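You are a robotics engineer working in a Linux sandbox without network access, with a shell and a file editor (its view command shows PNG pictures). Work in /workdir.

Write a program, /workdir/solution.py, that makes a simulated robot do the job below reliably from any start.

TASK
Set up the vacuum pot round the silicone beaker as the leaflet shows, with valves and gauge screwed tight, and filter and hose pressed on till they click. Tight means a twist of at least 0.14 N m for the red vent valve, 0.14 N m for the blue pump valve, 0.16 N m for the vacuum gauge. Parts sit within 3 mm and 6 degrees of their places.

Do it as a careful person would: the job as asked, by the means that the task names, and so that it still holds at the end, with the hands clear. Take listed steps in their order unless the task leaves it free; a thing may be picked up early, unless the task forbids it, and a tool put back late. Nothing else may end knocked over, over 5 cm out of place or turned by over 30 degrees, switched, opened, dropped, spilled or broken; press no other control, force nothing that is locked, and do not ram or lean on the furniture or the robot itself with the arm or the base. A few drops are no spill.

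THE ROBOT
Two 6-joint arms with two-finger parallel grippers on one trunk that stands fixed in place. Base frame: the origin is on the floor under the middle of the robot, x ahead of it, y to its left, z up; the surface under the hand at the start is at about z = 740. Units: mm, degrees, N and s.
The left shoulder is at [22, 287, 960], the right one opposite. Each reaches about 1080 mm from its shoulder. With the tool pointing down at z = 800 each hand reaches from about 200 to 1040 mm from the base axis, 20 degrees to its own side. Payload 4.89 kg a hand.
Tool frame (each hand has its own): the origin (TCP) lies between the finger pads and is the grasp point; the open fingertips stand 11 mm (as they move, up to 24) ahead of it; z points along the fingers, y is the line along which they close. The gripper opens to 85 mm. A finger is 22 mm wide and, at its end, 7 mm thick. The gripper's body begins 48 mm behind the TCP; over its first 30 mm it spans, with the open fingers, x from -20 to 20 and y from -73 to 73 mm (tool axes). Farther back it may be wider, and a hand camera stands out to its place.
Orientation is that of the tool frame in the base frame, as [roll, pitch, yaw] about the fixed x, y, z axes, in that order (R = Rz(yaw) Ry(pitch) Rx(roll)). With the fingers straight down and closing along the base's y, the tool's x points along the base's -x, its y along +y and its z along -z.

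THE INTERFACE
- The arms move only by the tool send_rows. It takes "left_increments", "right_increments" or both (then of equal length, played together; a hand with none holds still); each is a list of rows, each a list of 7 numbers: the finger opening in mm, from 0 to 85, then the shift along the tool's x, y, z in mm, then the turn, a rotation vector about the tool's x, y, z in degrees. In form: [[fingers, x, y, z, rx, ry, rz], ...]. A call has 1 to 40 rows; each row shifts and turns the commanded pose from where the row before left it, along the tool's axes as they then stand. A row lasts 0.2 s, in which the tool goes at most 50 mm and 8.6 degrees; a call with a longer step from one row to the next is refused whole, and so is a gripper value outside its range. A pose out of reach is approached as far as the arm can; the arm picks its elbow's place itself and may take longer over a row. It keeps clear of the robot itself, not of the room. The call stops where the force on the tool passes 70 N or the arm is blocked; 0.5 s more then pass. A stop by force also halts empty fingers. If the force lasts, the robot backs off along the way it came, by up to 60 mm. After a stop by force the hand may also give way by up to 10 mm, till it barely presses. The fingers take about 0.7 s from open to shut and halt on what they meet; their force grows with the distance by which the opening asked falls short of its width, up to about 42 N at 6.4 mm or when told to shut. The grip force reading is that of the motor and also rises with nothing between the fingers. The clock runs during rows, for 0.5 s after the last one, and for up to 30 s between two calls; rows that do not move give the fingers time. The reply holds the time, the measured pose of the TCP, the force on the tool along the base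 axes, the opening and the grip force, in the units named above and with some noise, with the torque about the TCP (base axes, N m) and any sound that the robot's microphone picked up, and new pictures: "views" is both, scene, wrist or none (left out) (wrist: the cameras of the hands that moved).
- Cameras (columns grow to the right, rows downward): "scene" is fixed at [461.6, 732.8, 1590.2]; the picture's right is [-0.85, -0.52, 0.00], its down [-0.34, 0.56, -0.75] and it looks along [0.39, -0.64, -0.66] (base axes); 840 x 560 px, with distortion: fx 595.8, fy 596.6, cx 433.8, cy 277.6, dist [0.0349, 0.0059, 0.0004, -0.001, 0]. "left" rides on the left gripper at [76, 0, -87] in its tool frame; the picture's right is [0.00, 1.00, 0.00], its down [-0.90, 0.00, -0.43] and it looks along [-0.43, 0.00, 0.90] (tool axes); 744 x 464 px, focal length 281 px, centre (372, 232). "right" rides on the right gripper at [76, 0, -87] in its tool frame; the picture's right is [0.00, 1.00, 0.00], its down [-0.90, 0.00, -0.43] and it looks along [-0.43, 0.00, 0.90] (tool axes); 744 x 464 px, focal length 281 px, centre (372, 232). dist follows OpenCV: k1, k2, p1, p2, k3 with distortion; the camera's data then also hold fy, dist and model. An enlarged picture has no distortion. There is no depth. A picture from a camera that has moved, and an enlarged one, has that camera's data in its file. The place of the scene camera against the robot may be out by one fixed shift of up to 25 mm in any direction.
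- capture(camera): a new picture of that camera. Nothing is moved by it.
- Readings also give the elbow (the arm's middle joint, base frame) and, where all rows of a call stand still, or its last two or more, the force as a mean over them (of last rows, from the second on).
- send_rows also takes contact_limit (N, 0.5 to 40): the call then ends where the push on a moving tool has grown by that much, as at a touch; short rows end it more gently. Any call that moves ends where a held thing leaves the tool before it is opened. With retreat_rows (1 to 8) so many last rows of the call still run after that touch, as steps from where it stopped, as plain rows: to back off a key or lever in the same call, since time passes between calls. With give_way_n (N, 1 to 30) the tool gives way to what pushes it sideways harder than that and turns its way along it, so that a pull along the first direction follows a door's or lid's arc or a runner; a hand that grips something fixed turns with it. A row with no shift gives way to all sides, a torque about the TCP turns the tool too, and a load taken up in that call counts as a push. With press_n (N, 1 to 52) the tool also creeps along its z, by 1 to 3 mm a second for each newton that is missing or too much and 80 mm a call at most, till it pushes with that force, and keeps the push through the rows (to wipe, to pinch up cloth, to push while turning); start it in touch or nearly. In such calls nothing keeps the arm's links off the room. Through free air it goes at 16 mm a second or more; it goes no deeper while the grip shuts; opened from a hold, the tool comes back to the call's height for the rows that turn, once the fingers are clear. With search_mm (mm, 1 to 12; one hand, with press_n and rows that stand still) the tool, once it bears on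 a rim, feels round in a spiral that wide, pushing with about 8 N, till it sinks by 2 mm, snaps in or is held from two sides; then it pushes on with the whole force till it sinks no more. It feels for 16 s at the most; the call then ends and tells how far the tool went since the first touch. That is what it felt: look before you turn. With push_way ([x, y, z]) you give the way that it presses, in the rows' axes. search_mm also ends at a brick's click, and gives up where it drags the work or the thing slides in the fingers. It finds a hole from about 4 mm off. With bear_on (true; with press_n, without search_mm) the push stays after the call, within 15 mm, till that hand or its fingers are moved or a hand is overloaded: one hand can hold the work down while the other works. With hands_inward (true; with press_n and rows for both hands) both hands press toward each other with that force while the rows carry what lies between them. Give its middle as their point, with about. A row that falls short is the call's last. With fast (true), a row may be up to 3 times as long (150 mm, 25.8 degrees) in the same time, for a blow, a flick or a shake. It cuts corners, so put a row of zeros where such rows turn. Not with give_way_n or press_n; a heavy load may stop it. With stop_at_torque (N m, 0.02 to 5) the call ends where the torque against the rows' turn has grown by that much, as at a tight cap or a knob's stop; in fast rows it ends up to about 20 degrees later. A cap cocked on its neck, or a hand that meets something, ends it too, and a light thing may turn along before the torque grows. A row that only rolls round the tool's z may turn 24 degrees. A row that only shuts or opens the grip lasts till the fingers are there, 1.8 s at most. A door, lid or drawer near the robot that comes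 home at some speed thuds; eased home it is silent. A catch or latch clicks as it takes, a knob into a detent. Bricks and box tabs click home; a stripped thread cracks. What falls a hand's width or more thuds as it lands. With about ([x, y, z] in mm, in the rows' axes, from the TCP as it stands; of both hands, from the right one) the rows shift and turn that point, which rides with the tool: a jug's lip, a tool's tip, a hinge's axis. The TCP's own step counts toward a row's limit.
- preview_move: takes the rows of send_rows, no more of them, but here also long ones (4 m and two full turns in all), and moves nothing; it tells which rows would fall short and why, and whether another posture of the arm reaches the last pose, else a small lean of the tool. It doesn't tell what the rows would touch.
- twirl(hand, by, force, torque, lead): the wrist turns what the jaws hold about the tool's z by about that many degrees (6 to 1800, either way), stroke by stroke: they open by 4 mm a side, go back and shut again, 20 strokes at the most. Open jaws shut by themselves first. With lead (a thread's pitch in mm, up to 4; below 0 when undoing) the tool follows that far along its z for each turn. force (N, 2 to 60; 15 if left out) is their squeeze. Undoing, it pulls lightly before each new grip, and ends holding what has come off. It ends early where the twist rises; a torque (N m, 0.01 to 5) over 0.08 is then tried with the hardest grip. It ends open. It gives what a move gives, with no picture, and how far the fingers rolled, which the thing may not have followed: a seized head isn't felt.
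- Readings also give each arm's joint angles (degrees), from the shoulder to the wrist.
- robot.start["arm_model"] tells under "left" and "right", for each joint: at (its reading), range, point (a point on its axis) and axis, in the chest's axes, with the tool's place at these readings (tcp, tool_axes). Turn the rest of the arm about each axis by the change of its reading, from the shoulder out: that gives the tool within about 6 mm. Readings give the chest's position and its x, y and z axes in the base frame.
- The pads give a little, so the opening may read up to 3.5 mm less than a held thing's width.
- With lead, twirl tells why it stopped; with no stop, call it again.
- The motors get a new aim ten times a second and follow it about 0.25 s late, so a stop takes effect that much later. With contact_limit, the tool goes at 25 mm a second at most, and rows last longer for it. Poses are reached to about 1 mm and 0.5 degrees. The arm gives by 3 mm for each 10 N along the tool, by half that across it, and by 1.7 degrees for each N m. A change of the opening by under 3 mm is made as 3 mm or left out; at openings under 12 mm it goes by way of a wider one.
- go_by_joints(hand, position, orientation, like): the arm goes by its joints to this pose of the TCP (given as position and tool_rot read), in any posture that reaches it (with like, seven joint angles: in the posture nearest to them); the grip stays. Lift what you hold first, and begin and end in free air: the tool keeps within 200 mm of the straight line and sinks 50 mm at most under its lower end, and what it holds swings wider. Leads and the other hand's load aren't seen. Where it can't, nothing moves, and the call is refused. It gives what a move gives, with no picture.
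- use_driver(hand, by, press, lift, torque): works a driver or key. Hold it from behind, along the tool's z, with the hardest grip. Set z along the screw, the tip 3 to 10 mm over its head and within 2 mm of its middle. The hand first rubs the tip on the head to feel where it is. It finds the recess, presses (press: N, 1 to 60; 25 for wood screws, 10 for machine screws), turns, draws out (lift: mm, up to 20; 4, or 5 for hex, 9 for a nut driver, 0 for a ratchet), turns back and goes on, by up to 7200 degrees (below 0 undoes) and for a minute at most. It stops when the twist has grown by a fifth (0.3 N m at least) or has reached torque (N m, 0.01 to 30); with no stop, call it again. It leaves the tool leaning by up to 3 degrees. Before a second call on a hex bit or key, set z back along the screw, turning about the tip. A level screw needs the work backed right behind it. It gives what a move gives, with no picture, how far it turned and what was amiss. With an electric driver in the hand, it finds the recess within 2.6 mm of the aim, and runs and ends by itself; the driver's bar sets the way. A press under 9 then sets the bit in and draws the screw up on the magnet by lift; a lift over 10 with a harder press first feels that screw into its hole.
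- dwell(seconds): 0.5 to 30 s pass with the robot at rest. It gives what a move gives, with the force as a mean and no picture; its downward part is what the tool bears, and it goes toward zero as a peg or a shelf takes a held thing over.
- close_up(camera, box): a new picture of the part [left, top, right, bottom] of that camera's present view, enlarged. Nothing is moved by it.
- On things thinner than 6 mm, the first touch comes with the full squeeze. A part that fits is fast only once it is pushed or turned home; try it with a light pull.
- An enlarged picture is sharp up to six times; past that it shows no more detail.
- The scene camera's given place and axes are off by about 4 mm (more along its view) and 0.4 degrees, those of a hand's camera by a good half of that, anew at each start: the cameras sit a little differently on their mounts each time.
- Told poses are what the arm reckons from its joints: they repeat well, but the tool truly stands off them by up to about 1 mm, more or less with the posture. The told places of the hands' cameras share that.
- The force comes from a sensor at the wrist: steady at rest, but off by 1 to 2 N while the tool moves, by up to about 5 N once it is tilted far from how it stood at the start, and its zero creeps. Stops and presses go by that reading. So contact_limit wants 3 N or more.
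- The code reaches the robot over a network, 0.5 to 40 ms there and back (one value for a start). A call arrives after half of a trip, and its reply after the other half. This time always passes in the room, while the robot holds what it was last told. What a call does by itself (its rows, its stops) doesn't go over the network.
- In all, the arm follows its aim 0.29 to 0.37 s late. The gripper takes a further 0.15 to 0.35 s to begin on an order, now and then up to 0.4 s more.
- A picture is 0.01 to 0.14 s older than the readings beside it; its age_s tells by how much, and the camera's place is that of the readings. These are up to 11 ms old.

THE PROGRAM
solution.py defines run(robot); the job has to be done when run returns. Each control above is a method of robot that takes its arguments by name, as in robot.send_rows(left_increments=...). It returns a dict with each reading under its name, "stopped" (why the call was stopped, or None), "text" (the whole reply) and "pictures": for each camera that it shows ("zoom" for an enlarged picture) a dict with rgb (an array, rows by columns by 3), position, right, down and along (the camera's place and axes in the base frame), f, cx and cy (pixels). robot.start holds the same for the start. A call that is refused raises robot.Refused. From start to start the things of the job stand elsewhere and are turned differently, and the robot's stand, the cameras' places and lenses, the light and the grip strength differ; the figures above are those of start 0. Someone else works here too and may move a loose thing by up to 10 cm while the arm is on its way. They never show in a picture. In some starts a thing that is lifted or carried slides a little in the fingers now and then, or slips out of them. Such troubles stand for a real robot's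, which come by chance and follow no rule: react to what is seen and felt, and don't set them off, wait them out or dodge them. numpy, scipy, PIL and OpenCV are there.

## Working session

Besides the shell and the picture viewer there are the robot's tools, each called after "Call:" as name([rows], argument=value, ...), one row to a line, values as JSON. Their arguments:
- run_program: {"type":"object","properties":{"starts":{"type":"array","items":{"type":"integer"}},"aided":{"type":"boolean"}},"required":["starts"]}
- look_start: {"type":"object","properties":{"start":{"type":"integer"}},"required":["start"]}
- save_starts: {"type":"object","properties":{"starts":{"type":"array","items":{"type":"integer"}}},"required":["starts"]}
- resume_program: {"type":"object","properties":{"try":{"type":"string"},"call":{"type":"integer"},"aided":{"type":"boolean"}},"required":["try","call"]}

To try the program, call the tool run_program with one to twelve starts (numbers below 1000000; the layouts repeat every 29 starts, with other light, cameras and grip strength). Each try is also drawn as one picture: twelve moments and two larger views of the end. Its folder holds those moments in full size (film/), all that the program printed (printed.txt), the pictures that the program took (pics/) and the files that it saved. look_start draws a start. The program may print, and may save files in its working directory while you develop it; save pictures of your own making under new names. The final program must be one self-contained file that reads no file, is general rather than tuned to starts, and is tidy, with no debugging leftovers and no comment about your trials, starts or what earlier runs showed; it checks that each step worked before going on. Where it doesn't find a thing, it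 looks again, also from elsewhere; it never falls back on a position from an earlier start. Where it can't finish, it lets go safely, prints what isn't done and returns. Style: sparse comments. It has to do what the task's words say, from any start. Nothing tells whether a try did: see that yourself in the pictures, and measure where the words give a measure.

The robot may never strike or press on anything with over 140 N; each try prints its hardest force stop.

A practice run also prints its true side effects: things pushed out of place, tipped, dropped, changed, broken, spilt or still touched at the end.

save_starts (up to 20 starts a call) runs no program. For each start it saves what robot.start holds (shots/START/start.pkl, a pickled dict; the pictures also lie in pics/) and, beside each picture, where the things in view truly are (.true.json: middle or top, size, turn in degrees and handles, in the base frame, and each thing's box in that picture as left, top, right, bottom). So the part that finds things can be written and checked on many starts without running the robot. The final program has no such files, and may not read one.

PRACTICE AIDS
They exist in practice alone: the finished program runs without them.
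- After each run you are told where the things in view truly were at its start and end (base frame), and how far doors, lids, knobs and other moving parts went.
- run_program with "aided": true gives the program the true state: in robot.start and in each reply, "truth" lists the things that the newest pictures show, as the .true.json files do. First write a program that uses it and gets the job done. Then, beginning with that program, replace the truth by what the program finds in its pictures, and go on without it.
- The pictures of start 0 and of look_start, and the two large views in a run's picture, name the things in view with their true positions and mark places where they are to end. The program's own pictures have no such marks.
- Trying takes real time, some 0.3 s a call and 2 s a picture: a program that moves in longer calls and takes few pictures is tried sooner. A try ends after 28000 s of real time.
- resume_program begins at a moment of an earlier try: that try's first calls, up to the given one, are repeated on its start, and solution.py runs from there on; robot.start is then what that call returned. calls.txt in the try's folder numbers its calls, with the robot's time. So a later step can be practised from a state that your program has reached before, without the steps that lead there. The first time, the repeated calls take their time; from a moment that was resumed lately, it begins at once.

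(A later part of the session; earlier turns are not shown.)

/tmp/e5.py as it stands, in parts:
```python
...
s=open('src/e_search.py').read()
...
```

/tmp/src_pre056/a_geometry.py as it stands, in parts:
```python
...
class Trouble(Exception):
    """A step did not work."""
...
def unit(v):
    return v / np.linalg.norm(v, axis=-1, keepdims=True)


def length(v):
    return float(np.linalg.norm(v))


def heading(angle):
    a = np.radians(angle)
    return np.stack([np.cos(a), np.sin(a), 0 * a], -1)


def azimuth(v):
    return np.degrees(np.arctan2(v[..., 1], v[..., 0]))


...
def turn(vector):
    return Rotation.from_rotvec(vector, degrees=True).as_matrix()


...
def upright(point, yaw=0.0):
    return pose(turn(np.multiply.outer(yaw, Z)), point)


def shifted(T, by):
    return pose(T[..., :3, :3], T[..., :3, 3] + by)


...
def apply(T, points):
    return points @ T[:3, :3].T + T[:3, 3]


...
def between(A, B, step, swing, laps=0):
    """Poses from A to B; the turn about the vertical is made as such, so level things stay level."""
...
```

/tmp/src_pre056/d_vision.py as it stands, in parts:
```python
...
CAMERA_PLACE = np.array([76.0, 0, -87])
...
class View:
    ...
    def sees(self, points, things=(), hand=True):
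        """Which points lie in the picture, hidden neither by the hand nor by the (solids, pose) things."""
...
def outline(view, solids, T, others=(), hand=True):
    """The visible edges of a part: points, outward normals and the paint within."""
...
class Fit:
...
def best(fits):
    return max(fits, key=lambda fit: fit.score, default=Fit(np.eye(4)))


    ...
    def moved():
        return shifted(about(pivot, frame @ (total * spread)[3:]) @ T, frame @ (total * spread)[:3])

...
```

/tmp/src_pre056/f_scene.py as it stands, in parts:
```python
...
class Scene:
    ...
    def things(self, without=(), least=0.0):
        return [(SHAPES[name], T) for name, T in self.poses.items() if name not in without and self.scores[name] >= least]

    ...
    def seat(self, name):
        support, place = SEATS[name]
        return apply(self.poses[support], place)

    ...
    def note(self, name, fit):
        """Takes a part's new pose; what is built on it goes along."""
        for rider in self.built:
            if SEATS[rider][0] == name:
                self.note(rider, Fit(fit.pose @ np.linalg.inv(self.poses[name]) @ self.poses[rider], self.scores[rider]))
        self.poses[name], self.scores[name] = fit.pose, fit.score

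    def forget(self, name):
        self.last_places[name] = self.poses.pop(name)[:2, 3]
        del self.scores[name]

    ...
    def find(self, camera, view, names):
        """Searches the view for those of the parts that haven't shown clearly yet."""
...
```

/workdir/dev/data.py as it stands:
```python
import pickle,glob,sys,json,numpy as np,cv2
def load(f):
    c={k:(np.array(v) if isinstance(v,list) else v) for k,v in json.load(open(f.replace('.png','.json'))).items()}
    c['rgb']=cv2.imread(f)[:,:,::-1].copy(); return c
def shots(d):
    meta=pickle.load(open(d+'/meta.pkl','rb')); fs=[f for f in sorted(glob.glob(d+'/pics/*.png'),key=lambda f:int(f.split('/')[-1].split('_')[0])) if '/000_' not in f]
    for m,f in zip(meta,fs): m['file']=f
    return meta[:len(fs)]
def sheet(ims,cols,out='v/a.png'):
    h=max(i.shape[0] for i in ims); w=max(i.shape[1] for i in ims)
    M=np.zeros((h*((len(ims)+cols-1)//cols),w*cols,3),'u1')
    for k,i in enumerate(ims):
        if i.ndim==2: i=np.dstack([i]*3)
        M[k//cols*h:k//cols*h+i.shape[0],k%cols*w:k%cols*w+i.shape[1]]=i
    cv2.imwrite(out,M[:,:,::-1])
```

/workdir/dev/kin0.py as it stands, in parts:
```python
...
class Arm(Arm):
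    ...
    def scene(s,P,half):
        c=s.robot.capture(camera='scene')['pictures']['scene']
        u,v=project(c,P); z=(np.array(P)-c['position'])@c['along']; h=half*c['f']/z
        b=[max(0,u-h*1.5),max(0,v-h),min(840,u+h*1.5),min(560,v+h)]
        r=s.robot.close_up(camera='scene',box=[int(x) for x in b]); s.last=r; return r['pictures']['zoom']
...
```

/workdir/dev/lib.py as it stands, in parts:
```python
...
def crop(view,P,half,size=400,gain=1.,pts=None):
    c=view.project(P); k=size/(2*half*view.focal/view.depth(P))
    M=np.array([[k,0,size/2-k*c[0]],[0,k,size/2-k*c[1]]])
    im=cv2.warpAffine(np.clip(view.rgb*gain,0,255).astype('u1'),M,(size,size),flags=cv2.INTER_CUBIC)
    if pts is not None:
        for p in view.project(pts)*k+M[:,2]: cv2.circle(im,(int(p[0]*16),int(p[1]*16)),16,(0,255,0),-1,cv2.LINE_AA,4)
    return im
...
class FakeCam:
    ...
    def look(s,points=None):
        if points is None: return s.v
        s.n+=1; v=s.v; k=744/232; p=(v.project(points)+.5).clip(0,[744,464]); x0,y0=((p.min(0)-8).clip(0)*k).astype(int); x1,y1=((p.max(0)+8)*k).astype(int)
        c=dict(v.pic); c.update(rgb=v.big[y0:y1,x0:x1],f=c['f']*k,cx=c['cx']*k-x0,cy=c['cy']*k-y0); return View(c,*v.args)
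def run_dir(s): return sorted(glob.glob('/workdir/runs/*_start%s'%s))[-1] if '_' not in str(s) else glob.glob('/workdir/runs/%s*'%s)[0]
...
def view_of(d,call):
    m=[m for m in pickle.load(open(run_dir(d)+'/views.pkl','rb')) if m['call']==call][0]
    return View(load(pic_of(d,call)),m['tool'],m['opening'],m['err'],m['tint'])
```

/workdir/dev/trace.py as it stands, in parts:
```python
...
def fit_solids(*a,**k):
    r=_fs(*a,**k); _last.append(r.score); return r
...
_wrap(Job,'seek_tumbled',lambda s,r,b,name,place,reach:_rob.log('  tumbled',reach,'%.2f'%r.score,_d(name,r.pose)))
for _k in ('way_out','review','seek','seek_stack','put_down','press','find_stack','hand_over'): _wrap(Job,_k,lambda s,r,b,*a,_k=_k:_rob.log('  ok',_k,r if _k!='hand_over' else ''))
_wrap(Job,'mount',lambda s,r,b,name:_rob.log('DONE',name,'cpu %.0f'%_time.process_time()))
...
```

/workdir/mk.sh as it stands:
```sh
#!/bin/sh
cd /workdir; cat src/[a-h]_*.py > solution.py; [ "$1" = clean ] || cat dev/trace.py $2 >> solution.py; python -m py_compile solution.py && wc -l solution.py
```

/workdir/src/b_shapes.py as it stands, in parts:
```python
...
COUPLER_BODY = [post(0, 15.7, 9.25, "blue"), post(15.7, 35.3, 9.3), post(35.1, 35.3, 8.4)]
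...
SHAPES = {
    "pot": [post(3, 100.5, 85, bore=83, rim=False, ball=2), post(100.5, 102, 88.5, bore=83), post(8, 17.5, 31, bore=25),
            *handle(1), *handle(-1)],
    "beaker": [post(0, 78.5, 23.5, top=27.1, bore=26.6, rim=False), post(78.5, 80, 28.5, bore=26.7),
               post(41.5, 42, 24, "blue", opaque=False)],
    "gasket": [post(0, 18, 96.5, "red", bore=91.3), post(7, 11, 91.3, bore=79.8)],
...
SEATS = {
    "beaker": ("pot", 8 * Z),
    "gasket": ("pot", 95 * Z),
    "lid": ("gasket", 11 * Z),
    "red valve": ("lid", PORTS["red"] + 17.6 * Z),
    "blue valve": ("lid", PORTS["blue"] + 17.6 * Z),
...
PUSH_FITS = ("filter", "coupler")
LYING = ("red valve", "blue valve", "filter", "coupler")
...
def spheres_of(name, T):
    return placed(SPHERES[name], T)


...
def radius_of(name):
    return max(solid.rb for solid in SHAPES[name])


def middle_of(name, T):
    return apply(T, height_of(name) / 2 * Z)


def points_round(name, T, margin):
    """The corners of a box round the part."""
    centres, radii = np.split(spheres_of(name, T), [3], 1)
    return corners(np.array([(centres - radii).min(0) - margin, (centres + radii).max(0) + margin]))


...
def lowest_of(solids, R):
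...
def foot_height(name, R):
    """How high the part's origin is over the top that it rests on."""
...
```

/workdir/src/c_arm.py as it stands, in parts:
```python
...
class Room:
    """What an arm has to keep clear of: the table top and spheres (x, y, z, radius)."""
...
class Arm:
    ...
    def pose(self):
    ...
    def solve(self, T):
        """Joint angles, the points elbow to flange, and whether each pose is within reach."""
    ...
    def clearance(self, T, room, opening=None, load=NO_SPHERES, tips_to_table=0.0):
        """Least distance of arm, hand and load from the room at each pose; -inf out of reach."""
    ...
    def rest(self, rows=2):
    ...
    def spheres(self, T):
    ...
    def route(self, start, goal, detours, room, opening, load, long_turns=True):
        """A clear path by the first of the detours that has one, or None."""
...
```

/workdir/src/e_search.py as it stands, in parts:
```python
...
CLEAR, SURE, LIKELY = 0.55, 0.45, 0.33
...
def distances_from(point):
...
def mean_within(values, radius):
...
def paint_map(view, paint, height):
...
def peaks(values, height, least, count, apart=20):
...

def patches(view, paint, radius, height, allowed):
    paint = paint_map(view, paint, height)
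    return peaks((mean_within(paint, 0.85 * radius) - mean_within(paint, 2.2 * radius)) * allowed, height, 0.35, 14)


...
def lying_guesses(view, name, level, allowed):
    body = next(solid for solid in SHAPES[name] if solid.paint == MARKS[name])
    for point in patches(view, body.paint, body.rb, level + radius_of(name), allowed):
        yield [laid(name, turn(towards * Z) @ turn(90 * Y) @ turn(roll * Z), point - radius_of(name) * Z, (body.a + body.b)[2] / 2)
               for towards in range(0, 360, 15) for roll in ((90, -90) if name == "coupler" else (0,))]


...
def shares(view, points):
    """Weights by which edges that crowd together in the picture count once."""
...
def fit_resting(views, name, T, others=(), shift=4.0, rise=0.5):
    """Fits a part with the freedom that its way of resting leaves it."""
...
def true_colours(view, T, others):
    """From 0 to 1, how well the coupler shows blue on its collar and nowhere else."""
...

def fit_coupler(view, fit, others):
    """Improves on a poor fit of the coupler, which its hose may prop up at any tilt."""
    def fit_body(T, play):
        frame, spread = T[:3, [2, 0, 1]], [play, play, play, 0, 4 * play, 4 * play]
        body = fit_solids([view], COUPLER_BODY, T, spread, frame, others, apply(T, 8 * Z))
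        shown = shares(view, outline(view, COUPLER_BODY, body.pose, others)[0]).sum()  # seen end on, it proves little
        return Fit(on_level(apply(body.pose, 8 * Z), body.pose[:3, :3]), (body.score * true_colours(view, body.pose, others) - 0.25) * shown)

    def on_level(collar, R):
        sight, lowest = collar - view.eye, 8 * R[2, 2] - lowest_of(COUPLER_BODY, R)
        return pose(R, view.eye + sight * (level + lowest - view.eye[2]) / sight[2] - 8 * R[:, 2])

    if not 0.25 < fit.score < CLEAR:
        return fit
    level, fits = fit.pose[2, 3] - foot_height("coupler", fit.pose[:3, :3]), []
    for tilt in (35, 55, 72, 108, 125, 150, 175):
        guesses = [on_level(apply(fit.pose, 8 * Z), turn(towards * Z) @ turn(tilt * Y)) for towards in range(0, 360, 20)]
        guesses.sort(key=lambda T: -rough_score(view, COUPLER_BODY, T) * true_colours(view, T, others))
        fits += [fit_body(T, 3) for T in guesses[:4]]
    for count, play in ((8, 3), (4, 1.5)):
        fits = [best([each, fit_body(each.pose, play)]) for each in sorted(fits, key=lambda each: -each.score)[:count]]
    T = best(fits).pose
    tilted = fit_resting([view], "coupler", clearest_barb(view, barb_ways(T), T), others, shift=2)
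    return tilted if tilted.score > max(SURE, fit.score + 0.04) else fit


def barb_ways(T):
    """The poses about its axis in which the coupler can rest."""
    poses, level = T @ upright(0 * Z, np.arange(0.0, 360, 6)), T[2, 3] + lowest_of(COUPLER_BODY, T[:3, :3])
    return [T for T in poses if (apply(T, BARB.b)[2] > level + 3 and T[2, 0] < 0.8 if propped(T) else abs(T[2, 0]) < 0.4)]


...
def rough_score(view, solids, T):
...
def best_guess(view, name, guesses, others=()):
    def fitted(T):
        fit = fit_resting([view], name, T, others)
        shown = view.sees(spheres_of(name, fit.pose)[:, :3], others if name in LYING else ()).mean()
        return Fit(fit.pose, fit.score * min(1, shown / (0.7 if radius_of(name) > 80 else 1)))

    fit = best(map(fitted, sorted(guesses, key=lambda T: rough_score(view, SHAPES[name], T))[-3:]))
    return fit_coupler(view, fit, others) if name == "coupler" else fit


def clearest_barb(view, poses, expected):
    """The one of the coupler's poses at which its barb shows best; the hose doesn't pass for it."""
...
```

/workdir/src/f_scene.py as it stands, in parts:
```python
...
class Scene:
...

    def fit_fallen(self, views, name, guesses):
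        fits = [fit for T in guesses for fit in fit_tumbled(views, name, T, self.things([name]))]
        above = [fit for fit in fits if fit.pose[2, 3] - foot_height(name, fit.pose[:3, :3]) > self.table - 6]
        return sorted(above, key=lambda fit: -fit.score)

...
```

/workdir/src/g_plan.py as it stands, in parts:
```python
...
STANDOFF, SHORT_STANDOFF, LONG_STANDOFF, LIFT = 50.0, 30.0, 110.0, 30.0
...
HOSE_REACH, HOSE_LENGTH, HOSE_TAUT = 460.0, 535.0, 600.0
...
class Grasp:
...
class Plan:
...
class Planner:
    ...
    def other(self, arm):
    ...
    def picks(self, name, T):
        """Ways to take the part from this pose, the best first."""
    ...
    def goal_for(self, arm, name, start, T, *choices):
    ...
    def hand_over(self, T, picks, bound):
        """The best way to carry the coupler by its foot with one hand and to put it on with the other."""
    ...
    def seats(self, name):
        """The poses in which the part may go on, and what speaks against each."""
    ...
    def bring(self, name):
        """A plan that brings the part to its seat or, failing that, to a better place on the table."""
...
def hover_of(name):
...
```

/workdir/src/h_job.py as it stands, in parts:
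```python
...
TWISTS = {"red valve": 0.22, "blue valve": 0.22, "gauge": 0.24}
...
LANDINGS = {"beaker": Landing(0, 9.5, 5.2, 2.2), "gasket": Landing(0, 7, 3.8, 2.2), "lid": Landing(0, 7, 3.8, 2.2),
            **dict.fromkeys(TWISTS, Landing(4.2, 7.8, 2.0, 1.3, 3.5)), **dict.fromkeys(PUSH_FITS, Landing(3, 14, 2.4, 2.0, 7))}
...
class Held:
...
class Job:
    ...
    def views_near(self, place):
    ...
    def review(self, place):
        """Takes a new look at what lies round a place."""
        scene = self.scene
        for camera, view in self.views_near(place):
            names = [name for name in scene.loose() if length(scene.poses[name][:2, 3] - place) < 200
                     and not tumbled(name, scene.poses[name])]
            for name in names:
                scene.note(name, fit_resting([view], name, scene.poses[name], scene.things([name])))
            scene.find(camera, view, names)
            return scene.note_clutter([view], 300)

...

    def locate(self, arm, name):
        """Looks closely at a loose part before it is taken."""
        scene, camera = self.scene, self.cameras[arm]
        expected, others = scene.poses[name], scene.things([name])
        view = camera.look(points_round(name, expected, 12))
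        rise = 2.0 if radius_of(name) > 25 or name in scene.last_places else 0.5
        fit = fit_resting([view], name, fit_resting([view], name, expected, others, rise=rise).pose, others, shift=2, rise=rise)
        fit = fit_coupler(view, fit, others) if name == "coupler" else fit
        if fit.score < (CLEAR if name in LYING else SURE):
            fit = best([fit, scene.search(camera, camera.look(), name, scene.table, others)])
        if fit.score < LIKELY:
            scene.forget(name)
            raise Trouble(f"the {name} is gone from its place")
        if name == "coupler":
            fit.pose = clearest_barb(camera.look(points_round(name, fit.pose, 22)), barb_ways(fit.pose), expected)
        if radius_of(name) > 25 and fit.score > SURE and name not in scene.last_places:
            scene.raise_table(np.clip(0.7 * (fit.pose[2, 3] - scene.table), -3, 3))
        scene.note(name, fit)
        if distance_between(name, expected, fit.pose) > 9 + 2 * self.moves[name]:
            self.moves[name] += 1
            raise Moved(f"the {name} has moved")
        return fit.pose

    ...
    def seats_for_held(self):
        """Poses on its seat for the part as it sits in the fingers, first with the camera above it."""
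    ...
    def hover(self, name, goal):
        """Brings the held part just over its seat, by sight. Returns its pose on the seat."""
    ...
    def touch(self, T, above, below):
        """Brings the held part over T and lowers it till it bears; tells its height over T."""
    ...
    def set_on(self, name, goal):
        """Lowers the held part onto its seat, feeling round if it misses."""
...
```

View /workdir/v/a.png

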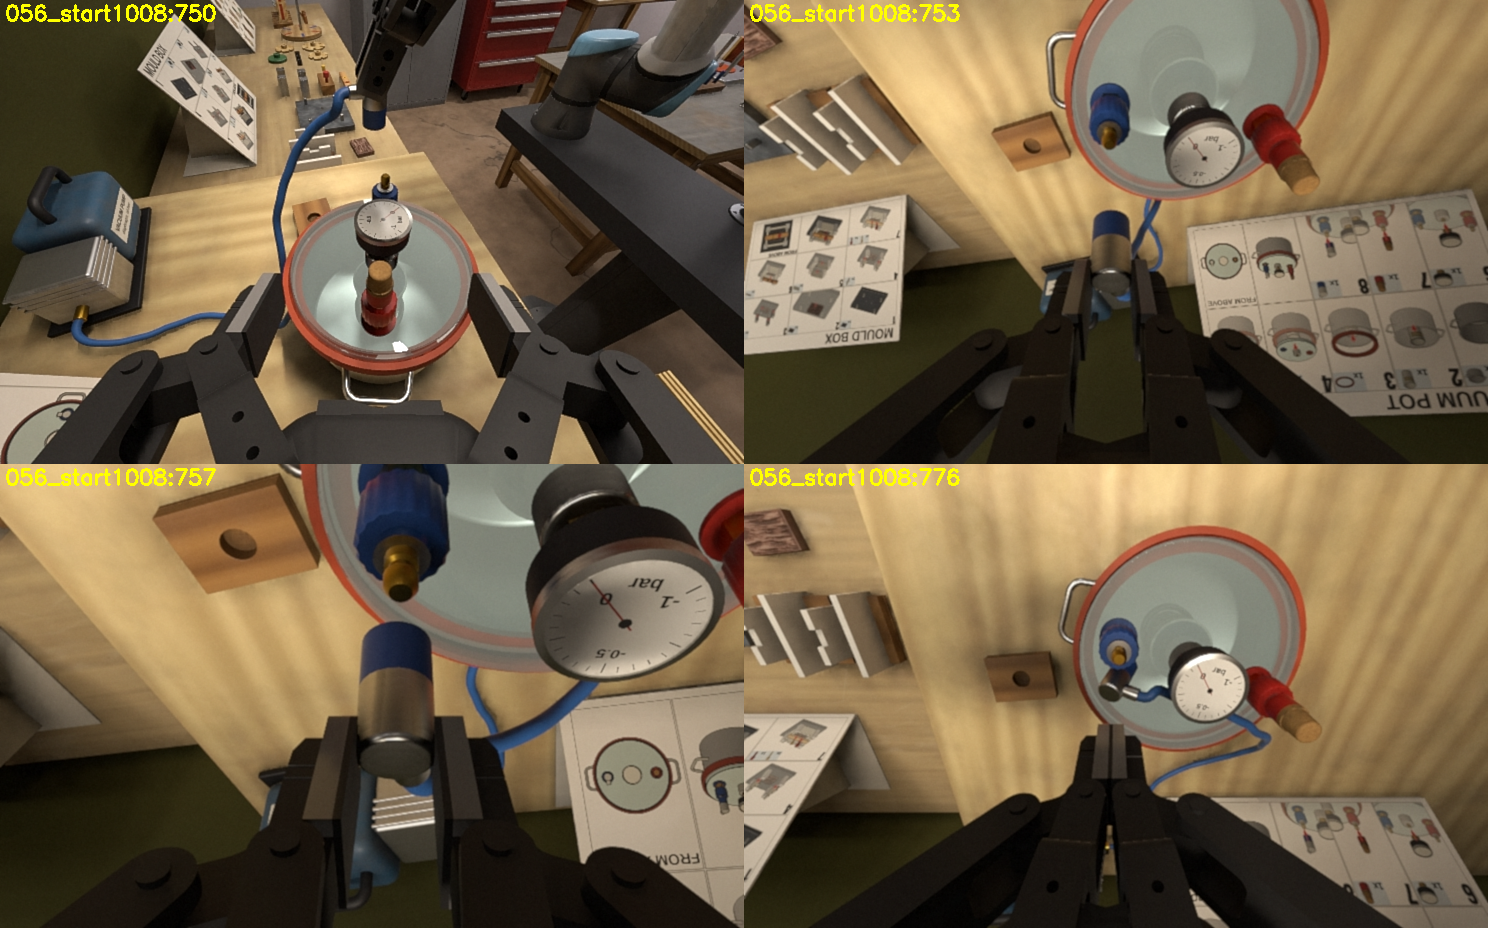

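```bash
cd /workdir; export OMP_NUM_THREADS=1; cat > dev/t_route9.py <<'EOF'
from lib import *
class Rob: pass
d,call,name=sys.argv[1:4]
r=Rob(); r.start=pickle.load(open(run_dir(d)+'/start.pkl','rb')); J=Job(r); S=J.scene; S.__dict__.update(pickle.load(open(run_dir(d)+'/scene%s.pkl'%call,'rb')))
for a in J.arms: a.aim=a.parking
T=S.poses[name]; p=J.planner.bring(name); arm=p.arm; tool=p.grasp.tool; print(arm.name,p.cost,p.final,tool,p.goal)
ih=np.linalg.inv(tool)@T; S.forget(name); J.held=Held(name,arm,p.grasp.hold,ih,T); arm.load=spheres_of(name,ih); arm.opening=0; arm.reply=dict(arm.reply); arm.reply[arm.name+'_gripper_width']=p.grasp.hold.width
arm.aim=shifted(tool,LIFT*Z); goal=shifted(p.goal,(hover_of(name) if p.final else LIFT)*Z)@np.linalg.inv(ih)
o=J.planner.other(arm); room=Room(S.table,np.vstack([S.spheres(),o.spheres(o.aim)]))
print('ends',arm.clearance(np.array([arm.aim,goal]),room,arm.width,arm.load),arm.solve(np.array([arm.aim,goal]))[0])
t0=time.time(); path=J.route(arm,goal); print('path',None if path is None else len(path),time.time()-t0)
for h in (60,115,190,240):
    up=shifted(arm.aim,(S.table+h-arm.aim[2,3])*Z); f=between(arm.aim,up,15,5); print(h,arm.clearance(f,room,arm.width,arm.load))
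up=shifted(arm.aim,(S.table+240-arm.aim[2,3])*Z); f=between(up,shifted(goal,(S.table+240-goal[2,3])*Z),15,5); print(arm.clearance(f,room,arm.width,arm.load))
EOF
(python dev/t_route9.py 056_start1004 309 gauge > /tmp/a.txt 2>&1 & python dev/t_route9.py 056_start1008 210 "red valve" > /tmp/b.txt 2>&1; wait); cat /tmp/a.txt /tmp/b.txt; sed -n '/^31[0-9] /p' runs/056_start1004/rows.txt | cut -c1-150;  sed -n '/^21[0-9] /p' runs/056_start1008/rows.txt | cut -c1-150
```

```text
right 0.9556942679807623 True [[  -0.5    -0.87    0.    709.65]
 [  -0.87    0.5     0.   -165.79]
 [   0.      0.     -1.    920.94]
 [   0.      0.      0.      1.  ]] [[   1.      0.      0.    738.57]
 [   0.      1.      0.     21.81]
 [   0.      0.      1.   1020.08]
 [   0.      0.      0.      1.  ]]
ends [30.02 59.92] [[ 10.28  30.52  79.32 109.83  90.   -49.72]
 [ 23.53  53.44  12.18  65.62  90.   -36.47]]
path 26 0.16394543647766113
60 [17.36]
115 [44.13 56.05 60.13]
190 [44.69 56.27 60.78 67.86 73.15 78.05 84.94 92.92]
240 [ 43.96  55.99  59.94  66.29  72.29  76.38  82.36  89.91  96.7  101.6  107.31 113.54]
[100.16  87.14  74.64  62.91  49.65  36.91  25.8   18.54  17.71  20.26  28.91  40.52  48.74]
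left 4.7650833929412695 True [[  1.    -0.07   0.01 574.86]
 [ -0.07  -0.98   0.17 -51.49]
 [  0.    -0.17  -0.98 906.42]
 [  0.     0.     0.     1.  ]] [[  -0.5     0.87    0.    714.39]
 [  -0.87   -0.5     0.     83.05]
 [   0.      0.      1.   1001.33]
 [   0.      0.      0.      1.  ]]
ends [24.95 62.75] [[  34.42   34.63   74.1   103.64   98.62 -149.21]
 [  -3.03   53.67   38.12    3.     23.02    1.12]]
path 73 0.1478862762451172
60 [25.34]
115 [29.95 31.51 36.6  35.96]
190 [30.2  31.71 37.31 35.97 36.77 41.69 50.   60.47 71.22]
240 [ 29.86  31.45  36.34  35.96  36.27  39.99  47.13  56.55  66.95  77.44  88.8  100.77 112.99]
[109.59 106.14 103.15 100.63  98.38   -inf   -inf   -inf  89.27  87.29  86.    85.38  85.11  84.49  81.8   79.68  77.08  74.61  72.71  71.34  70.38  69.96  69.96   -inf   -inf   -inf   -inf   -inf
   -inf  83.22]
310 r 13 g62 [  67.7 -103.   103.1   -0.2    0.   -64.8] | [ 709.5 -165.5  970.9] [ 179.7    0.2 -120.1] F [0.1 0.5 0.1] T [-0.08, -0.01, 0.04] w 62.3
311 r 2 g62 [0. 0. 0. 0. 0. 0.] | [ 709.5 -166.   971. ] [ 179.7    0.2 -120.1] F [0.1 0.6 0.2] T [-0.08, -0.02, 0.05] w 62.3 0.0
313 r 17 g62 [-1.5 -1.  48.9  0.3  0.2 -0.1] | [ 711.6 -165.1  922. ] [-180.    -0.1 -120.1] F [-0.2  0.   0.5] T [0.01, -0.03, 0.05] w 62.3 0.1
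314 r 1 g0 [0. 0. 0. 0. 0. 0.] | [ 711.5 -165.2  922.2] [-180.    -0.2 -120.1] F [-0.1  0.   0.7] T [0.01, -0.03, 0.05] w 46.0 32.3
316 r 4 g0 [  0.   0. -30.   0.   0.   0.] | [ 711.2 -165.2  951.6] [-180.    -0.2 -120.1] F [ 0.2 -0.3 -1.3] T [0.03, 0.03, 0.02] w 46.0 32.9
317 r 2 g0 [0. 0. 0. 0. 0. 0.] | [ 711.3 -165.2  951.8] [-180.    -0.2 -120.1] F [-0.1 -0.2 -1.1] T [0.01, -0.02, 0.01] w 46.0 32.4
318 r 4 g0 [  0.   0. -20.   0.   0.   0.] | [ 711.6 -165.2  971.7] [-180.    -0.2 -120.1] F [ 0.1  0.5 -1.6] T [-0.08, 0.01, 0.02] w 46.0 32.2
319 r 2 g0 [-0.2 -0.4 19.9  0.   0.2  0.1] | [ 711.4 -165.1  951.6] [-180.    -0.2 -120.1] F [-0.8  0.   0. ] T [-0.02, -0.12, 0.06] w 46.0 32.7
211 r 11 g85 [-406.3 -139.9 -213.3   -0.1   -0.2    0. ] | [ 599.8 -519.8 1201.3] [179.9 -25.1  89.9] F [-0.9 -1.2  0.6] T [0.16, -0.12, -0.09] w 85.1
212 r 2 g85 [0. 0. 0. 0. 0. 0.] | [ 600.  -519.8 1201.2] [180.  -25.   89.9] F [-0.9 -1.4  0.2] T [0.21, -0.11, -0.08] w 85.1 0.1
213 l 29 g70 [-142.2 -262.6  162.5 -104.6   20.1  150.3] | [571.5 -87.9 937.9] [-179.9  -45.1   85.8] F [-2.   0.1  1.2] T [-0.21, -0.11, -0.17] w 70.
214 l 2 g70 [0. 0. 0. 0. 0. 0.] | [571.5 -87.9 937.7] [-179.9  -45.    85.8] F [-2.2  0.1  1.4] T [-0.22, -0.12, -0.18] w 70.3 0.1
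216 l 18 g70 [ 1.9  0.6 53.   1.1  0.  -1.2] | [574.1 -49.1 901.6] [180.  -45.   87.3] F [-2.3  0.4  1.2] T [-0.21, -0.16, -0.19] w 70.3 0.1
217 l 1 g0 [0. 0. 0. 0. 0. 0.] | [574.  -49.  901.7] [180.  -45.   87.3] F [-2.4  0.5  0.9] T [-0.2, -0.16, -0.2] w 53.6 31.3
219 l 4 g0 [ 21.2   0.  -21.2   0.    0.    0. ] | [574.1 -48.7 931.7] [180.  -45.   87.3] F [-2.1  0.4 -0.1] T [-0.17, -0.12, -0.19] w 53.6 30.7
```

```bash
cd /workdir; cp -r src /tmp/src_056; cat > /tmp/e2.py <<'EOF'
import sys; sys.path.insert(0,'dev'); from ed import sub
sub('c', '''        return np.where(reachable, ((1 - margin / 20).clip(0) ** 2).sum(1), np.inf)''',
'''        return np.where(reachable, ((1 - margin / 20).clip(0) ** 2).sum(1) + 6 * (margin < JOINT_SPARE).any(1), np.inf)''')
sub('c', '''JOINT_HIGH = np.array([160, 105, 150, 255, 141, 171])
''', '''JOINT_HIGH = np.array([160, 105, 150, 255, 141, 171])
JOINT_SPARE = np.array([2, 2, 6, 2, 2, 2])
''')
# seats
sub('g', '''    def seats(self, name):
        """The poses in which the part may go on, and what speaks against each."""''', '''    def seats(self, name, hose_bend=180):
        """The poses in which the part may go on, and what speaks against each."""''')
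sub('g', '''(length(span) + 0.9 * astray - HOSE_REACH - 40).clip(0) / 20
''', '''(length(span) + 0.9 * astray - HOSE_REACH - 40).clip(0) / 20
            costs[astray > hose_bend] = np.inf
''')
sub('g', '''        return poses[fine], costs[fine]''', '''        fine &= np.linalg.norm(points - root, axis=1) < HOSE_LENGTH
        return poses[fine], costs[fine]''')
sub('h', '''    def seats_for_held(self):
        """Poses on its seat for the part as it sits in the fingers, first with the camera above it."""
        held, planner = self.held, self.planner
        for lowest_camera in (-5, -45, -85):
            _, goal = planner.goal_for(held.arm, held.name, held.arm.pose, held.pose, held.hold.opening,
                                       *planner.seats(held.name), np.inf, lowest_camera)
''', '''    def seats_for_held(self, *hose_bends):
        """Poses on its seat for the part as it sits in the fingers, first with the camera above it."""
        held, planner = self.held, self.planner
        for hose_bend, lowest_camera in product(hose_bends, (-5, -45, -85)):
            _, goal = planner.goal_for(held.arm, held.name, held.arm.pose, held.pose, held.hold.opening,
                                       *planner.seats(held.name, hose_bend), np.inf, lowest_camera)
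''')
sub('h', '''        for goal in self.seats_for_held():
            return goal
        if held.name == "coupler":
            plan = self.planner.hand_over(held.pose, [Plan(0, held.arm, Grasp(held.arm.pose, held.hold, 0))], np.inf)
            if plan.second:
                return self.hand_over(plan)
''', '''        for goal in self.seats_for_held(60):
            return goal
        if held.name == "coupler":
            plan = self.planner.hand_over(held.pose, [Plan(0, held.arm, Grasp(held.arm.pose, held.hold, 0))], np.inf)
            if plan.second:
                return self.hand_over(plan)
        for goal in self.seats_for_held(100):
            return goal
''')
sub('h', 'next(self.seats_for_held(), plan.second.goal)', 'next(self.seats_for_held(60, 180), plan.second.goal)')
# support
sub('h', '''            riders = [rider for rider in TWISTS if rider in self.done and base == "lid"]
            solids = SHAPES[base] + [replace(solid, a=solid.a + SEATS[rider][1], b=solid.b + SEATS[rider][1])
                                     for rider in riders for solid in SHAPES[rider]]
            fit = fit_solids(views, solids, scene.poses[base], [3, 3, 1, 0, 0, 3 * (base != "gasket")],
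                             others=scene.things([base, *riders]) + in_view, pivot=scene.poses[base][:3, 3])
        if fit.score < 0.3:
            return False
''', '''            fit = scene.fit_stack(views, base, [rider for rider in TWISTS if rider in self.done and base == "lid"], in_view)
        if fit.score < (0.4 if name in PUSH_FITS else 0.3):
            return False
''')
sub('f', '''    def resting_places(self''', '''    def fit_stack(self, views, name, riders, in_view):
        """Fits a part of the stack with what is screwed onto it; if that has moved far, the pot is taken to have moved."""
        solids = SHAPES[name] + [replace(solid, a=solid.a + SEATS[rider][1], b=solid.b + SEATS[rider][1])
                                 for rider in riders for solid in SHAPES[rider]]
        known, others = self.poses[name], self.things([name, *riders]) + in_view

        def fitted(T, play):
            return fit_solids(views, solids, T, [play, play, 1, 0, 0, play * (name != "gasket")], others=others, pivot=T[:3, 3])

        near = fitted(known, 3)
        if name != "lid" or near.score > CLEAR:
            return near
        far = fitted(best(fitted(known @ upright(0 * Z, yaw), 7) for yaw in range(-30, 31, 15)).pose, 3)
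        if far.score < max(SURE, near.score + 0.1):
            return near
        if length((far.pose - known)[:2, 3]) > 5:
            self.note("pot", Fit(far.pose @ np.linalg.inv(known) @ self.poses["pot"], far.score))
        return far

    def resting_places(self''')
sub('h', '''    def set_on(self, name, goal):
        """Lowers the held part onto its seat, feeling round if it misses."""
        landing, goal = LANDINGS[name], self.hover(name, goal)
        sight = azimuth(goal[:3, 3] - apply(self.held.arm.pose, CAMERA_PLACE))
        along, across, missed = heading(sight), heading(sight + 90), landing.missed
        if landing.beside:
            missed = self.touch(shifted(goal, landing.beside * across), missed + 9, 6)
''', '''    def set_on(self, name, goal):
        """Lowers the held part onto its seat, feeling round if it misses."""
        landing, goal = LANDINGS[name], self.hover(name, goal)
        sight = azimuth(goal[:3, 3] - apply(self.held.arm.pose, CAMERA_PLACE))
        along, across, missed = heading(sight), heading(sight + 90), landing.missed
        if landing.beside:
            missed = self.touch(shifted(goal, landing.beside * across), missed + 9, 6)
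        if missed < -4:
            self.scene.stack_lost = True
            raise Trouble(f"there is nothing under the {name}")
''')
sub('h', "np.clip(scene.table + 200 - held.pose[2, 3], 0, 20)", "np.clip(scene.table + 200 - held.pose[2, 3], 0, 35)")
EOF
python /tmp/e2.py; cat > dev/t_stack.py <<'EOF'
from lib import *
d,call=sys.argv[1:3]
for cs in sys.argv[3:]:
    S=Scene(); S.__dict__.update(pickle.load(open(run_dir(d)+'/scene%s.pkl'%call,'rb'))); S.forget('coupler')
    vs=[view_of(d,int(c)) for c in cs.split(',')]; t0=time.time()
    f=S.fit_stack(vs,'lid',list(TWISTS),[]); S.note('lid',f)
    print(cs,'%.2f'%f.score,f.pose[:3,3],azimuth(f.pose[:3,0]),S.seat('coupler'),S.poses['pot'][:3,3],'%.1fs'%(time.time()-t0))
EOF
export OMP_NUM_THREADS=1; python dev/t_stack.py 056_start1008 695 753 753,757 776 730 741 750 & python dev/t_stack.py 056_start1020 373 393 390 427 430; wait
```

```text
393 0.00 [653.98  31.2  983.12] 90.69010710137505 [ 653.74   90.78 1040.42] [654.72  29.27 877.74] 0.3s
390 0.77 [655.71  30.67 984.32] 90.35950738756442 [ 655.81   90.25 1041.62] [654.72  29.27 877.74] 0.3s
427 0.71 [654.11  30.31 982.65] 89.25463140798416 [ 655.37   89.88 1039.95] [654.72  29.27 877.74] 0.3s
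430 0.00 [653.98  31.2  983.12] 90.69010710137505 [ 653.74   90.78 1040.42] [654.72  29.27 877.74] 0.2s
753 0.65 [726.07  20.29 984.2 ] -108.8547235259173 [ 707.12  -36.86 1041.5 ] [725.5   22.31 882.27] 2.3s
753,757 0.60 [725.72  20.4  984.41] -108.83515438517907 [ 706.79  -36.76 1041.71] [725.15  22.41 882.48] 3.8s
776 0.67 [725.84  20.43 984.35] -108.81017575766299 [ 706.94  -36.73 1041.65] [725.27  22.45 882.41] 1.4s
730 0.70 [726.01  18.14 981.78] -108.7040704212155 [ 707.21  -39.06 1039.08] [725.43  20.15 879.85] 1.7s
741 0.70 [726.16  18.4  981.66] -108.77208648051709 [ 707.3   -38.78 1038.96] [725.58  20.41 879.73] 1.7s
750 0.65 [725.52  18.65 983.85] -108.27716456075471 [ 707.15  -38.69 1041.15] [724.92  20.65 881.92] 1.5s
```

```bash
cd /workdir; cat > /tmp/e3.py <<'EOF'
import sys; sys.path.insert(0,'dev'); from ed import sub
import re,glob
f=glob.glob('src/e_*.py')[0]; s=open(f).read()
a=s.index('def fit_coupler(view, fit, others):'); b=s.index('def barb_ways(T):')
s=s[:a]+'''def fit_coupler(views, collar, tilts, others, settled=lambda T: T):
    """Fits the coupler at any tilt with its collar about there; settled may bring a pose to rest."""
    def fit_body(T, play):
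        frame, spread = T[:3, [2, 0, 1]], [play, play, play, 0, 4 * play, 4 * play]
        body = fit_solids(views, COUPLER_BODY, T, spread, frame, others, apply(T, 8 * Z))
        shown = shares(views[0], outline(views[0], COUPLER_BODY, body.pose, others)[0]).sum()  # seen end on, it proves little
        return Fit(settled(body.pose), (body.score * true_colours(views[0], body.pose, others) - 0.25) * shown)

    fits = []
    for tilt in tilts:
        turns = [turn(towards * Z) @ turn(tilt * Y) for towards in range(0, 360, 20)]
        guesses = [settled(pose(R, collar - 8 * R[:, 2])) for R in turns]
        guesses.sort(key=lambda T: -sum(rough_score(view, COUPLER_BODY, T) * true_colours(view, T, others) for view in views))
        fits += [fit_body(T, 3) for T in guesses[:4]]
    for count, play in ((8, 3), (4, 1.5)):
        fits = [best([each, fit_body(each.pose, play)]) for each in sorted(fits, key=lambda each: -each.score)[:count]]
    T = best(fits).pose
    return fit_resting(views, "coupler", clearest_barb(views[0], barb_ways(T), T), others, shift=2)


def fit_propped(view, fit, others):
    """Improves on a poor fit of the coupler, which its hose may prop up at any tilt."""
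    def on_level(T):
        sight, lowest = apply(T, 8 * Z) - view.eye, T[2, 3] + lowest_of(COUPLER_BODY, T[:3, :3])
        return shifted(T, sight * (level - lowest) / sight[2])

    if not 0.25 < fit.score < CLEAR:
        return fit
    level = fit.pose[2, 3] - foot_height("coupler", fit.pose[:3, :3])
    tilted = fit_coupler([view], apply(fit.pose, 8 * Z), (35, 55, 72, 108, 125, 150, 175), others, on_level)
    return tilted if tilted.score > max(SURE, fit.score + 0.04) else fit


'''+s[b:]
open(f,'w').write(s)
sub('e','return fit_coupler(view, fit, others) if','return fit_propped(view, fit, others) if')
sub('h','fit = fit_coupler(view, fit, others) if','fit = fit_propped(view, fit, others) if')
sub('e','''def patches(view, paint, radius, height, allowed):
    paint = paint_map(view, paint, height)
    return peaks((mean_within(paint, 0.85 * radius) - mean_within(paint, 2.2 * radius)) * allowed, height, 0.35, 14)
''','''def patch_map(view, paint, radius, height):
    """How much each cell looks like the middle of a patch of that paint and size."""
    paint = paint_map(view, paint, height)
    return mean_within(paint, 0.85 * radius) - mean_within(paint, 2.2 * radius)
''')
sub('e','''    for point in patches(view, body.paint, body.rb, level + radius_of(name), allowed):
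''','''    height = level + radius_of(name)
    for point in peaks(patch_map(view, body.paint, body.rb, height) * allowed, height, 0.35, 14):
''')
sub('f','''    def fit_fallen(self''','''    def hanging_collar(self, views):
        """The likeliest place in the air round the pot at which two of the views show the coupler's collar; None if there is none."""
        seat, found = self.seat("coupler"), [(0.3, None)]
        allowed = (distances_from(self.poses["pot"][:3, 3]) < 180) & (distances_from(seat) > 20)
        for height in np.arange(self.table + 30, seat[2] + 10, 5) if len(views) > 1 else ():
            values = np.sort([patch_map(view, "blue", 9.25, height) for view in views], 0)[-2] * allowed
            found += [(values.max(), point) for point in peaks(values, height, 0.3, 1)]
        return max(found, key=lambda each: each[0])[1]

    def fit_fallen(self''')
sub('h','''        for camera, view in self.views_near(place):
            scene.find(camera, view, [name])
''','''        if name == "coupler" and name in scene.last_places and self.seek_hanging():
            return
        for camera, view in self.views_near(place):
            scene.find(camera, view, [name])
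''')
sub('h','''    def locate(self, arm, name):''','''    def seek_hanging(self):
        """Looks for the coupler where its hose may hold it off the table; tells whether it is there."""
        scene = self.scene
        collar = scene.hanging_collar([view for _, view in islice(self.views_near(scene.poses["pot"][:2, 3]), 3)])
        if collar is None:
            return False
        around = points_round("coupler", upright(collar), 30)
        views = [camera.look(around) for camera, _ in islice(self.views_near(collar[:2]), 2)]
        fit = fit_coupler(views, collar, range(5, 180, 28), scene.things(["coupler"]))
        if fit.score > SURE:
            scene.note("coupler", fit)
        return fit.score > SURE

    def locate(self, arm, name):''')
sub('h','''        if fit.score < (CLEAR if name in LYING else SURE):
''','''        if fit.score < (CLEAR if name in LYING and expected[2, 3] < scene.table + 50 else SURE):
''')
sub('dev/trace.py',"for _k in ('way_out',","for _k in ('seek_hanging','way_out',")
EOF
python /tmp/e3.py; ./mk.sh; cat > dev/t_hang.py <<'EOF'
from lib import *
d,call,lo,hi=sys.argv[1:5]
S=Scene(); S.__dict__.update(pickle.load(open(run_dir(d)+'/scene%s.pkl'%call,'rb'))); S.forget('coupler')
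if '1008' in d: S.note('lid',S.fit_stack([view_of(d,776)],'lid',list(TWISTS),[]))
cs=[m['call'] for m in pickle.load(open(run_dir(d)+'/views.pkl','rb')) if int(lo)<=m['call']<=int(hi)]
vs={c:view_of(d,c) for c in cs}
wide=[c for c in cs if vs[c].focal<300]; print([(c,vs[c].eye.round()) for c in wide])
t0=time.time(); col=S.hanging_collar([vs[c] for c in wide[:3]]); print('collar',col,time.time()-t0)
if col is not None:
    close={}
    for c in cs:
        v=vs[c]
        if v.sees(points_round('coupler',upright(col),5),hand=False).all():
            k=tuple((v.eye/30).round())
            if k not in close or v.focal>vs[close[k]].focal: close[k]=c
    use=sorted(close.values(),key=lambda c:-vs[c].focal)[:2]; print('use',[(c,round(vs[c].focal)) for c in use])
    t0=time.time(); f=fit_coupler([vs[c] for c in use],col,range(5,180,28),S.things()); T=f.pose
    print('%.2f'%f.score,apply(T,17.6*Z+5.5*X),'axis',T[:3,2],'barb',T[:3,0],time.time()-t0)
    cv2.imwrite('/workdir/v/h%s.png'%d[-4:],np.hstack([crop(vs[c],middle_of('coupler',T),45,370,pts=outline(vs[c],SHAPES['coupler'],T)[0]) for c in use])[...,::-1])
    class Rob: pass
    r=Rob(); r.start=pickle.load(open(run_dir(d)+'/start.pkl','rb')); arms=[Arm(r,'left'),Arm(r,'right')]; P=Planner(S,arms); S.note('coupler',f); S.tangled=False
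    print(len(P.picks('coupler',T)),'picks'); p=P.bring('coupler'); print(p.arm.name,p.cost,p.final,p.grasp.hold,bool(p.second))
EOF
export OMP_NUM_THREADS=1; python dev/t_hang.py 056_start1020 412 434 507 > /tmp/a.txt 2>&1 & python dev/t_hang.py 056_start1008 695 780 860 > /tmp/b.txt 2>&1; wait; cat /tmp/a.txt /tmp/b.txt
```

```text
2608 solution.py
[(434, array([ 651.,  108., 1293.])), (438, array([ 651.,  108., 1293.])), (442, array([ 610.,  138., 1179.])), (456, array([ 629.,  145., 1177.])), (468, array([ 629.,  145., 1177.])), (472, array([ 650.,  107., 1293.])), (476, array([ 618.,  146., 1177.])), (493, array([ 626.,  140., 1175.])), (506, array([ 626.,  140., 1175.]))]
collar [614.   144.   956.68] 4.569149494171143
use [(435, 1685), (455, 1608)]
0.57 [625.17 138.81 966.19] axis [ 0.98 -0.    0.2 ] barb [-0.14 -0.7   0.7 ] 9.605350732803345
0 picks
Traceback (most recent call last):
  File "/workdir/dev/t_hang.py", line 22, in <module>
    print(len(P.picks('coupler',T)),'picks'); p=P.bring('coupler'); print(p.arm.name,p.cost,p.final,p.grasp.hold,bool(p.second))
                                                ~~~~~~~^^^^^^^^^^^
  File "/workdir/src/g_plan.py", line 345, in bring
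    raise Trouble(f"no way to take the {name}")
lib.Trouble: no way to take the coupler
[(782, array([ 742.,  -30., 1287.])), (796, array([ 709.,  -32., 1293.])), (800, array([ 742.,  -31., 1286.])), (814, array([ 708.,  -32., 1294.])), (818, array([ 742.,  -31., 1286.])), (832, array([ 707.,  -31., 1294.])), (836, array([ 742.,  -31., 1286.])), (841, array([ 706.,  -36., 1294.])), (845, array([ 741.,  -29., 1286.])), (858, array([ 709.,  -32., 1293.]))]
collar [740.    -8.   907.96] 4.498065948486328
use [(830, 1685), (791, 1372)]
0.32 [741.9  -13.35 916.95] axis [ 0.04 -0.1   0.99] barb [ 0.67 -0.73 -0.09] 9.185580730438232
0 picks
Traceback (most recent call last):
  File "/workdir/dev/t_hang.py", line 22, in <module>
    print(len(P.picks('coupler',T)),'picks'); p=P.bring('coupler'); print(p.arm.name,p.cost,p.final,p.grasp.hold,bool(p.second))
                                                ~~~~~~~^^^^^^^^^^^
  File "/workdir/src/g_plan.py", line 345, in bring
    raise Trouble(f"no way to take the {name}")
lib.Trouble: no way to take the coupler
```

```bash
cd /workdir; cat > dev/t_hang2.py <<'EOF'
from lib import *
d='056_start1020'
S=Scene(); S.__dict__.update(pickle.load(open(run_dir(d)+'/scene412.pkl','rb'))); S.forget('coupler')
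class Rob: pass
r=Rob(); r.start=pickle.load(open(run_dir(d)+'/start.pkl','rb')); arms=[Arm(r,'left'),Arm(r,'right')]; P=Planner(S,arms)
v=view_of(d,int(sys.argv[1])); 
ray=unit(np.array([614,144,956.7])-view_of(d,435).eye); e=view_of(d,435).eye
for z in (975,985):
    col=e+ray*(z-e[2])/ray[2]
    f=fit_coupler([v],col,(61,89,117),S.things(['coupler'])); T=f.pose; S.note('coupler',f); S.tangled=False
    print(z,'%.2f'%f.score,apply(T,17.6*Z+5.5*X),'axis',T[:3,2],'barb',T[:3,0])
    print(len(P.picks('coupler',T)),'picks')
    try: p=P.bring('coupler'); print(p.arm.name,p.cost,p.final,p.grasp.hold,bool(p.second))
    except Trouble as t: print(t)
cv2.imwrite('/workdir/v/a%s.png'%sys.argv[1],crop(v,middle_of('coupler',T),60,500,pts=outline(v,SHAPES['coupler'],T)[0])[...,::-1])
EOF
export OMP_NUM_THREADS=1; python dev/t_hang2.py 469 > /tmp/a.txt 2>&1 & python dev/t_hang2.py 435 > /tmp/b.txt 2>&1; wait; cat /tmp/a.txt /tmp/b.txt; python -c "
import cv2,numpy as np
cv2.imwrite('v/a.png',np.hstack([cv2.imread('v/a469.png'),cv2.imread('v/a435.png')]))"
```

```text
975 0.79 [627.52 137.33 986.54] axis [0.93 0.03 0.37] barb [-0.21 -0.77  0.6 ]
0 picks
no way to take the coupler
985 0.81 [627.59 137.17 987.61] axis [0.92 0.02 0.39] barb [-0.22 -0.8   0.56]
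0 picks
no way to take the coupler
975 0.81 [627.42 137.16 984.26] axis [0.93 0.02 0.37] barb [-0.2  -0.81  0.55]
0 picks
no way to take the coupler
985 0.81 [628.   136.67 990.01] axis [0.92 0.02 0.39] barb [-0.22 -0.81  0.55]
0 picks
no way to take the coupler
```

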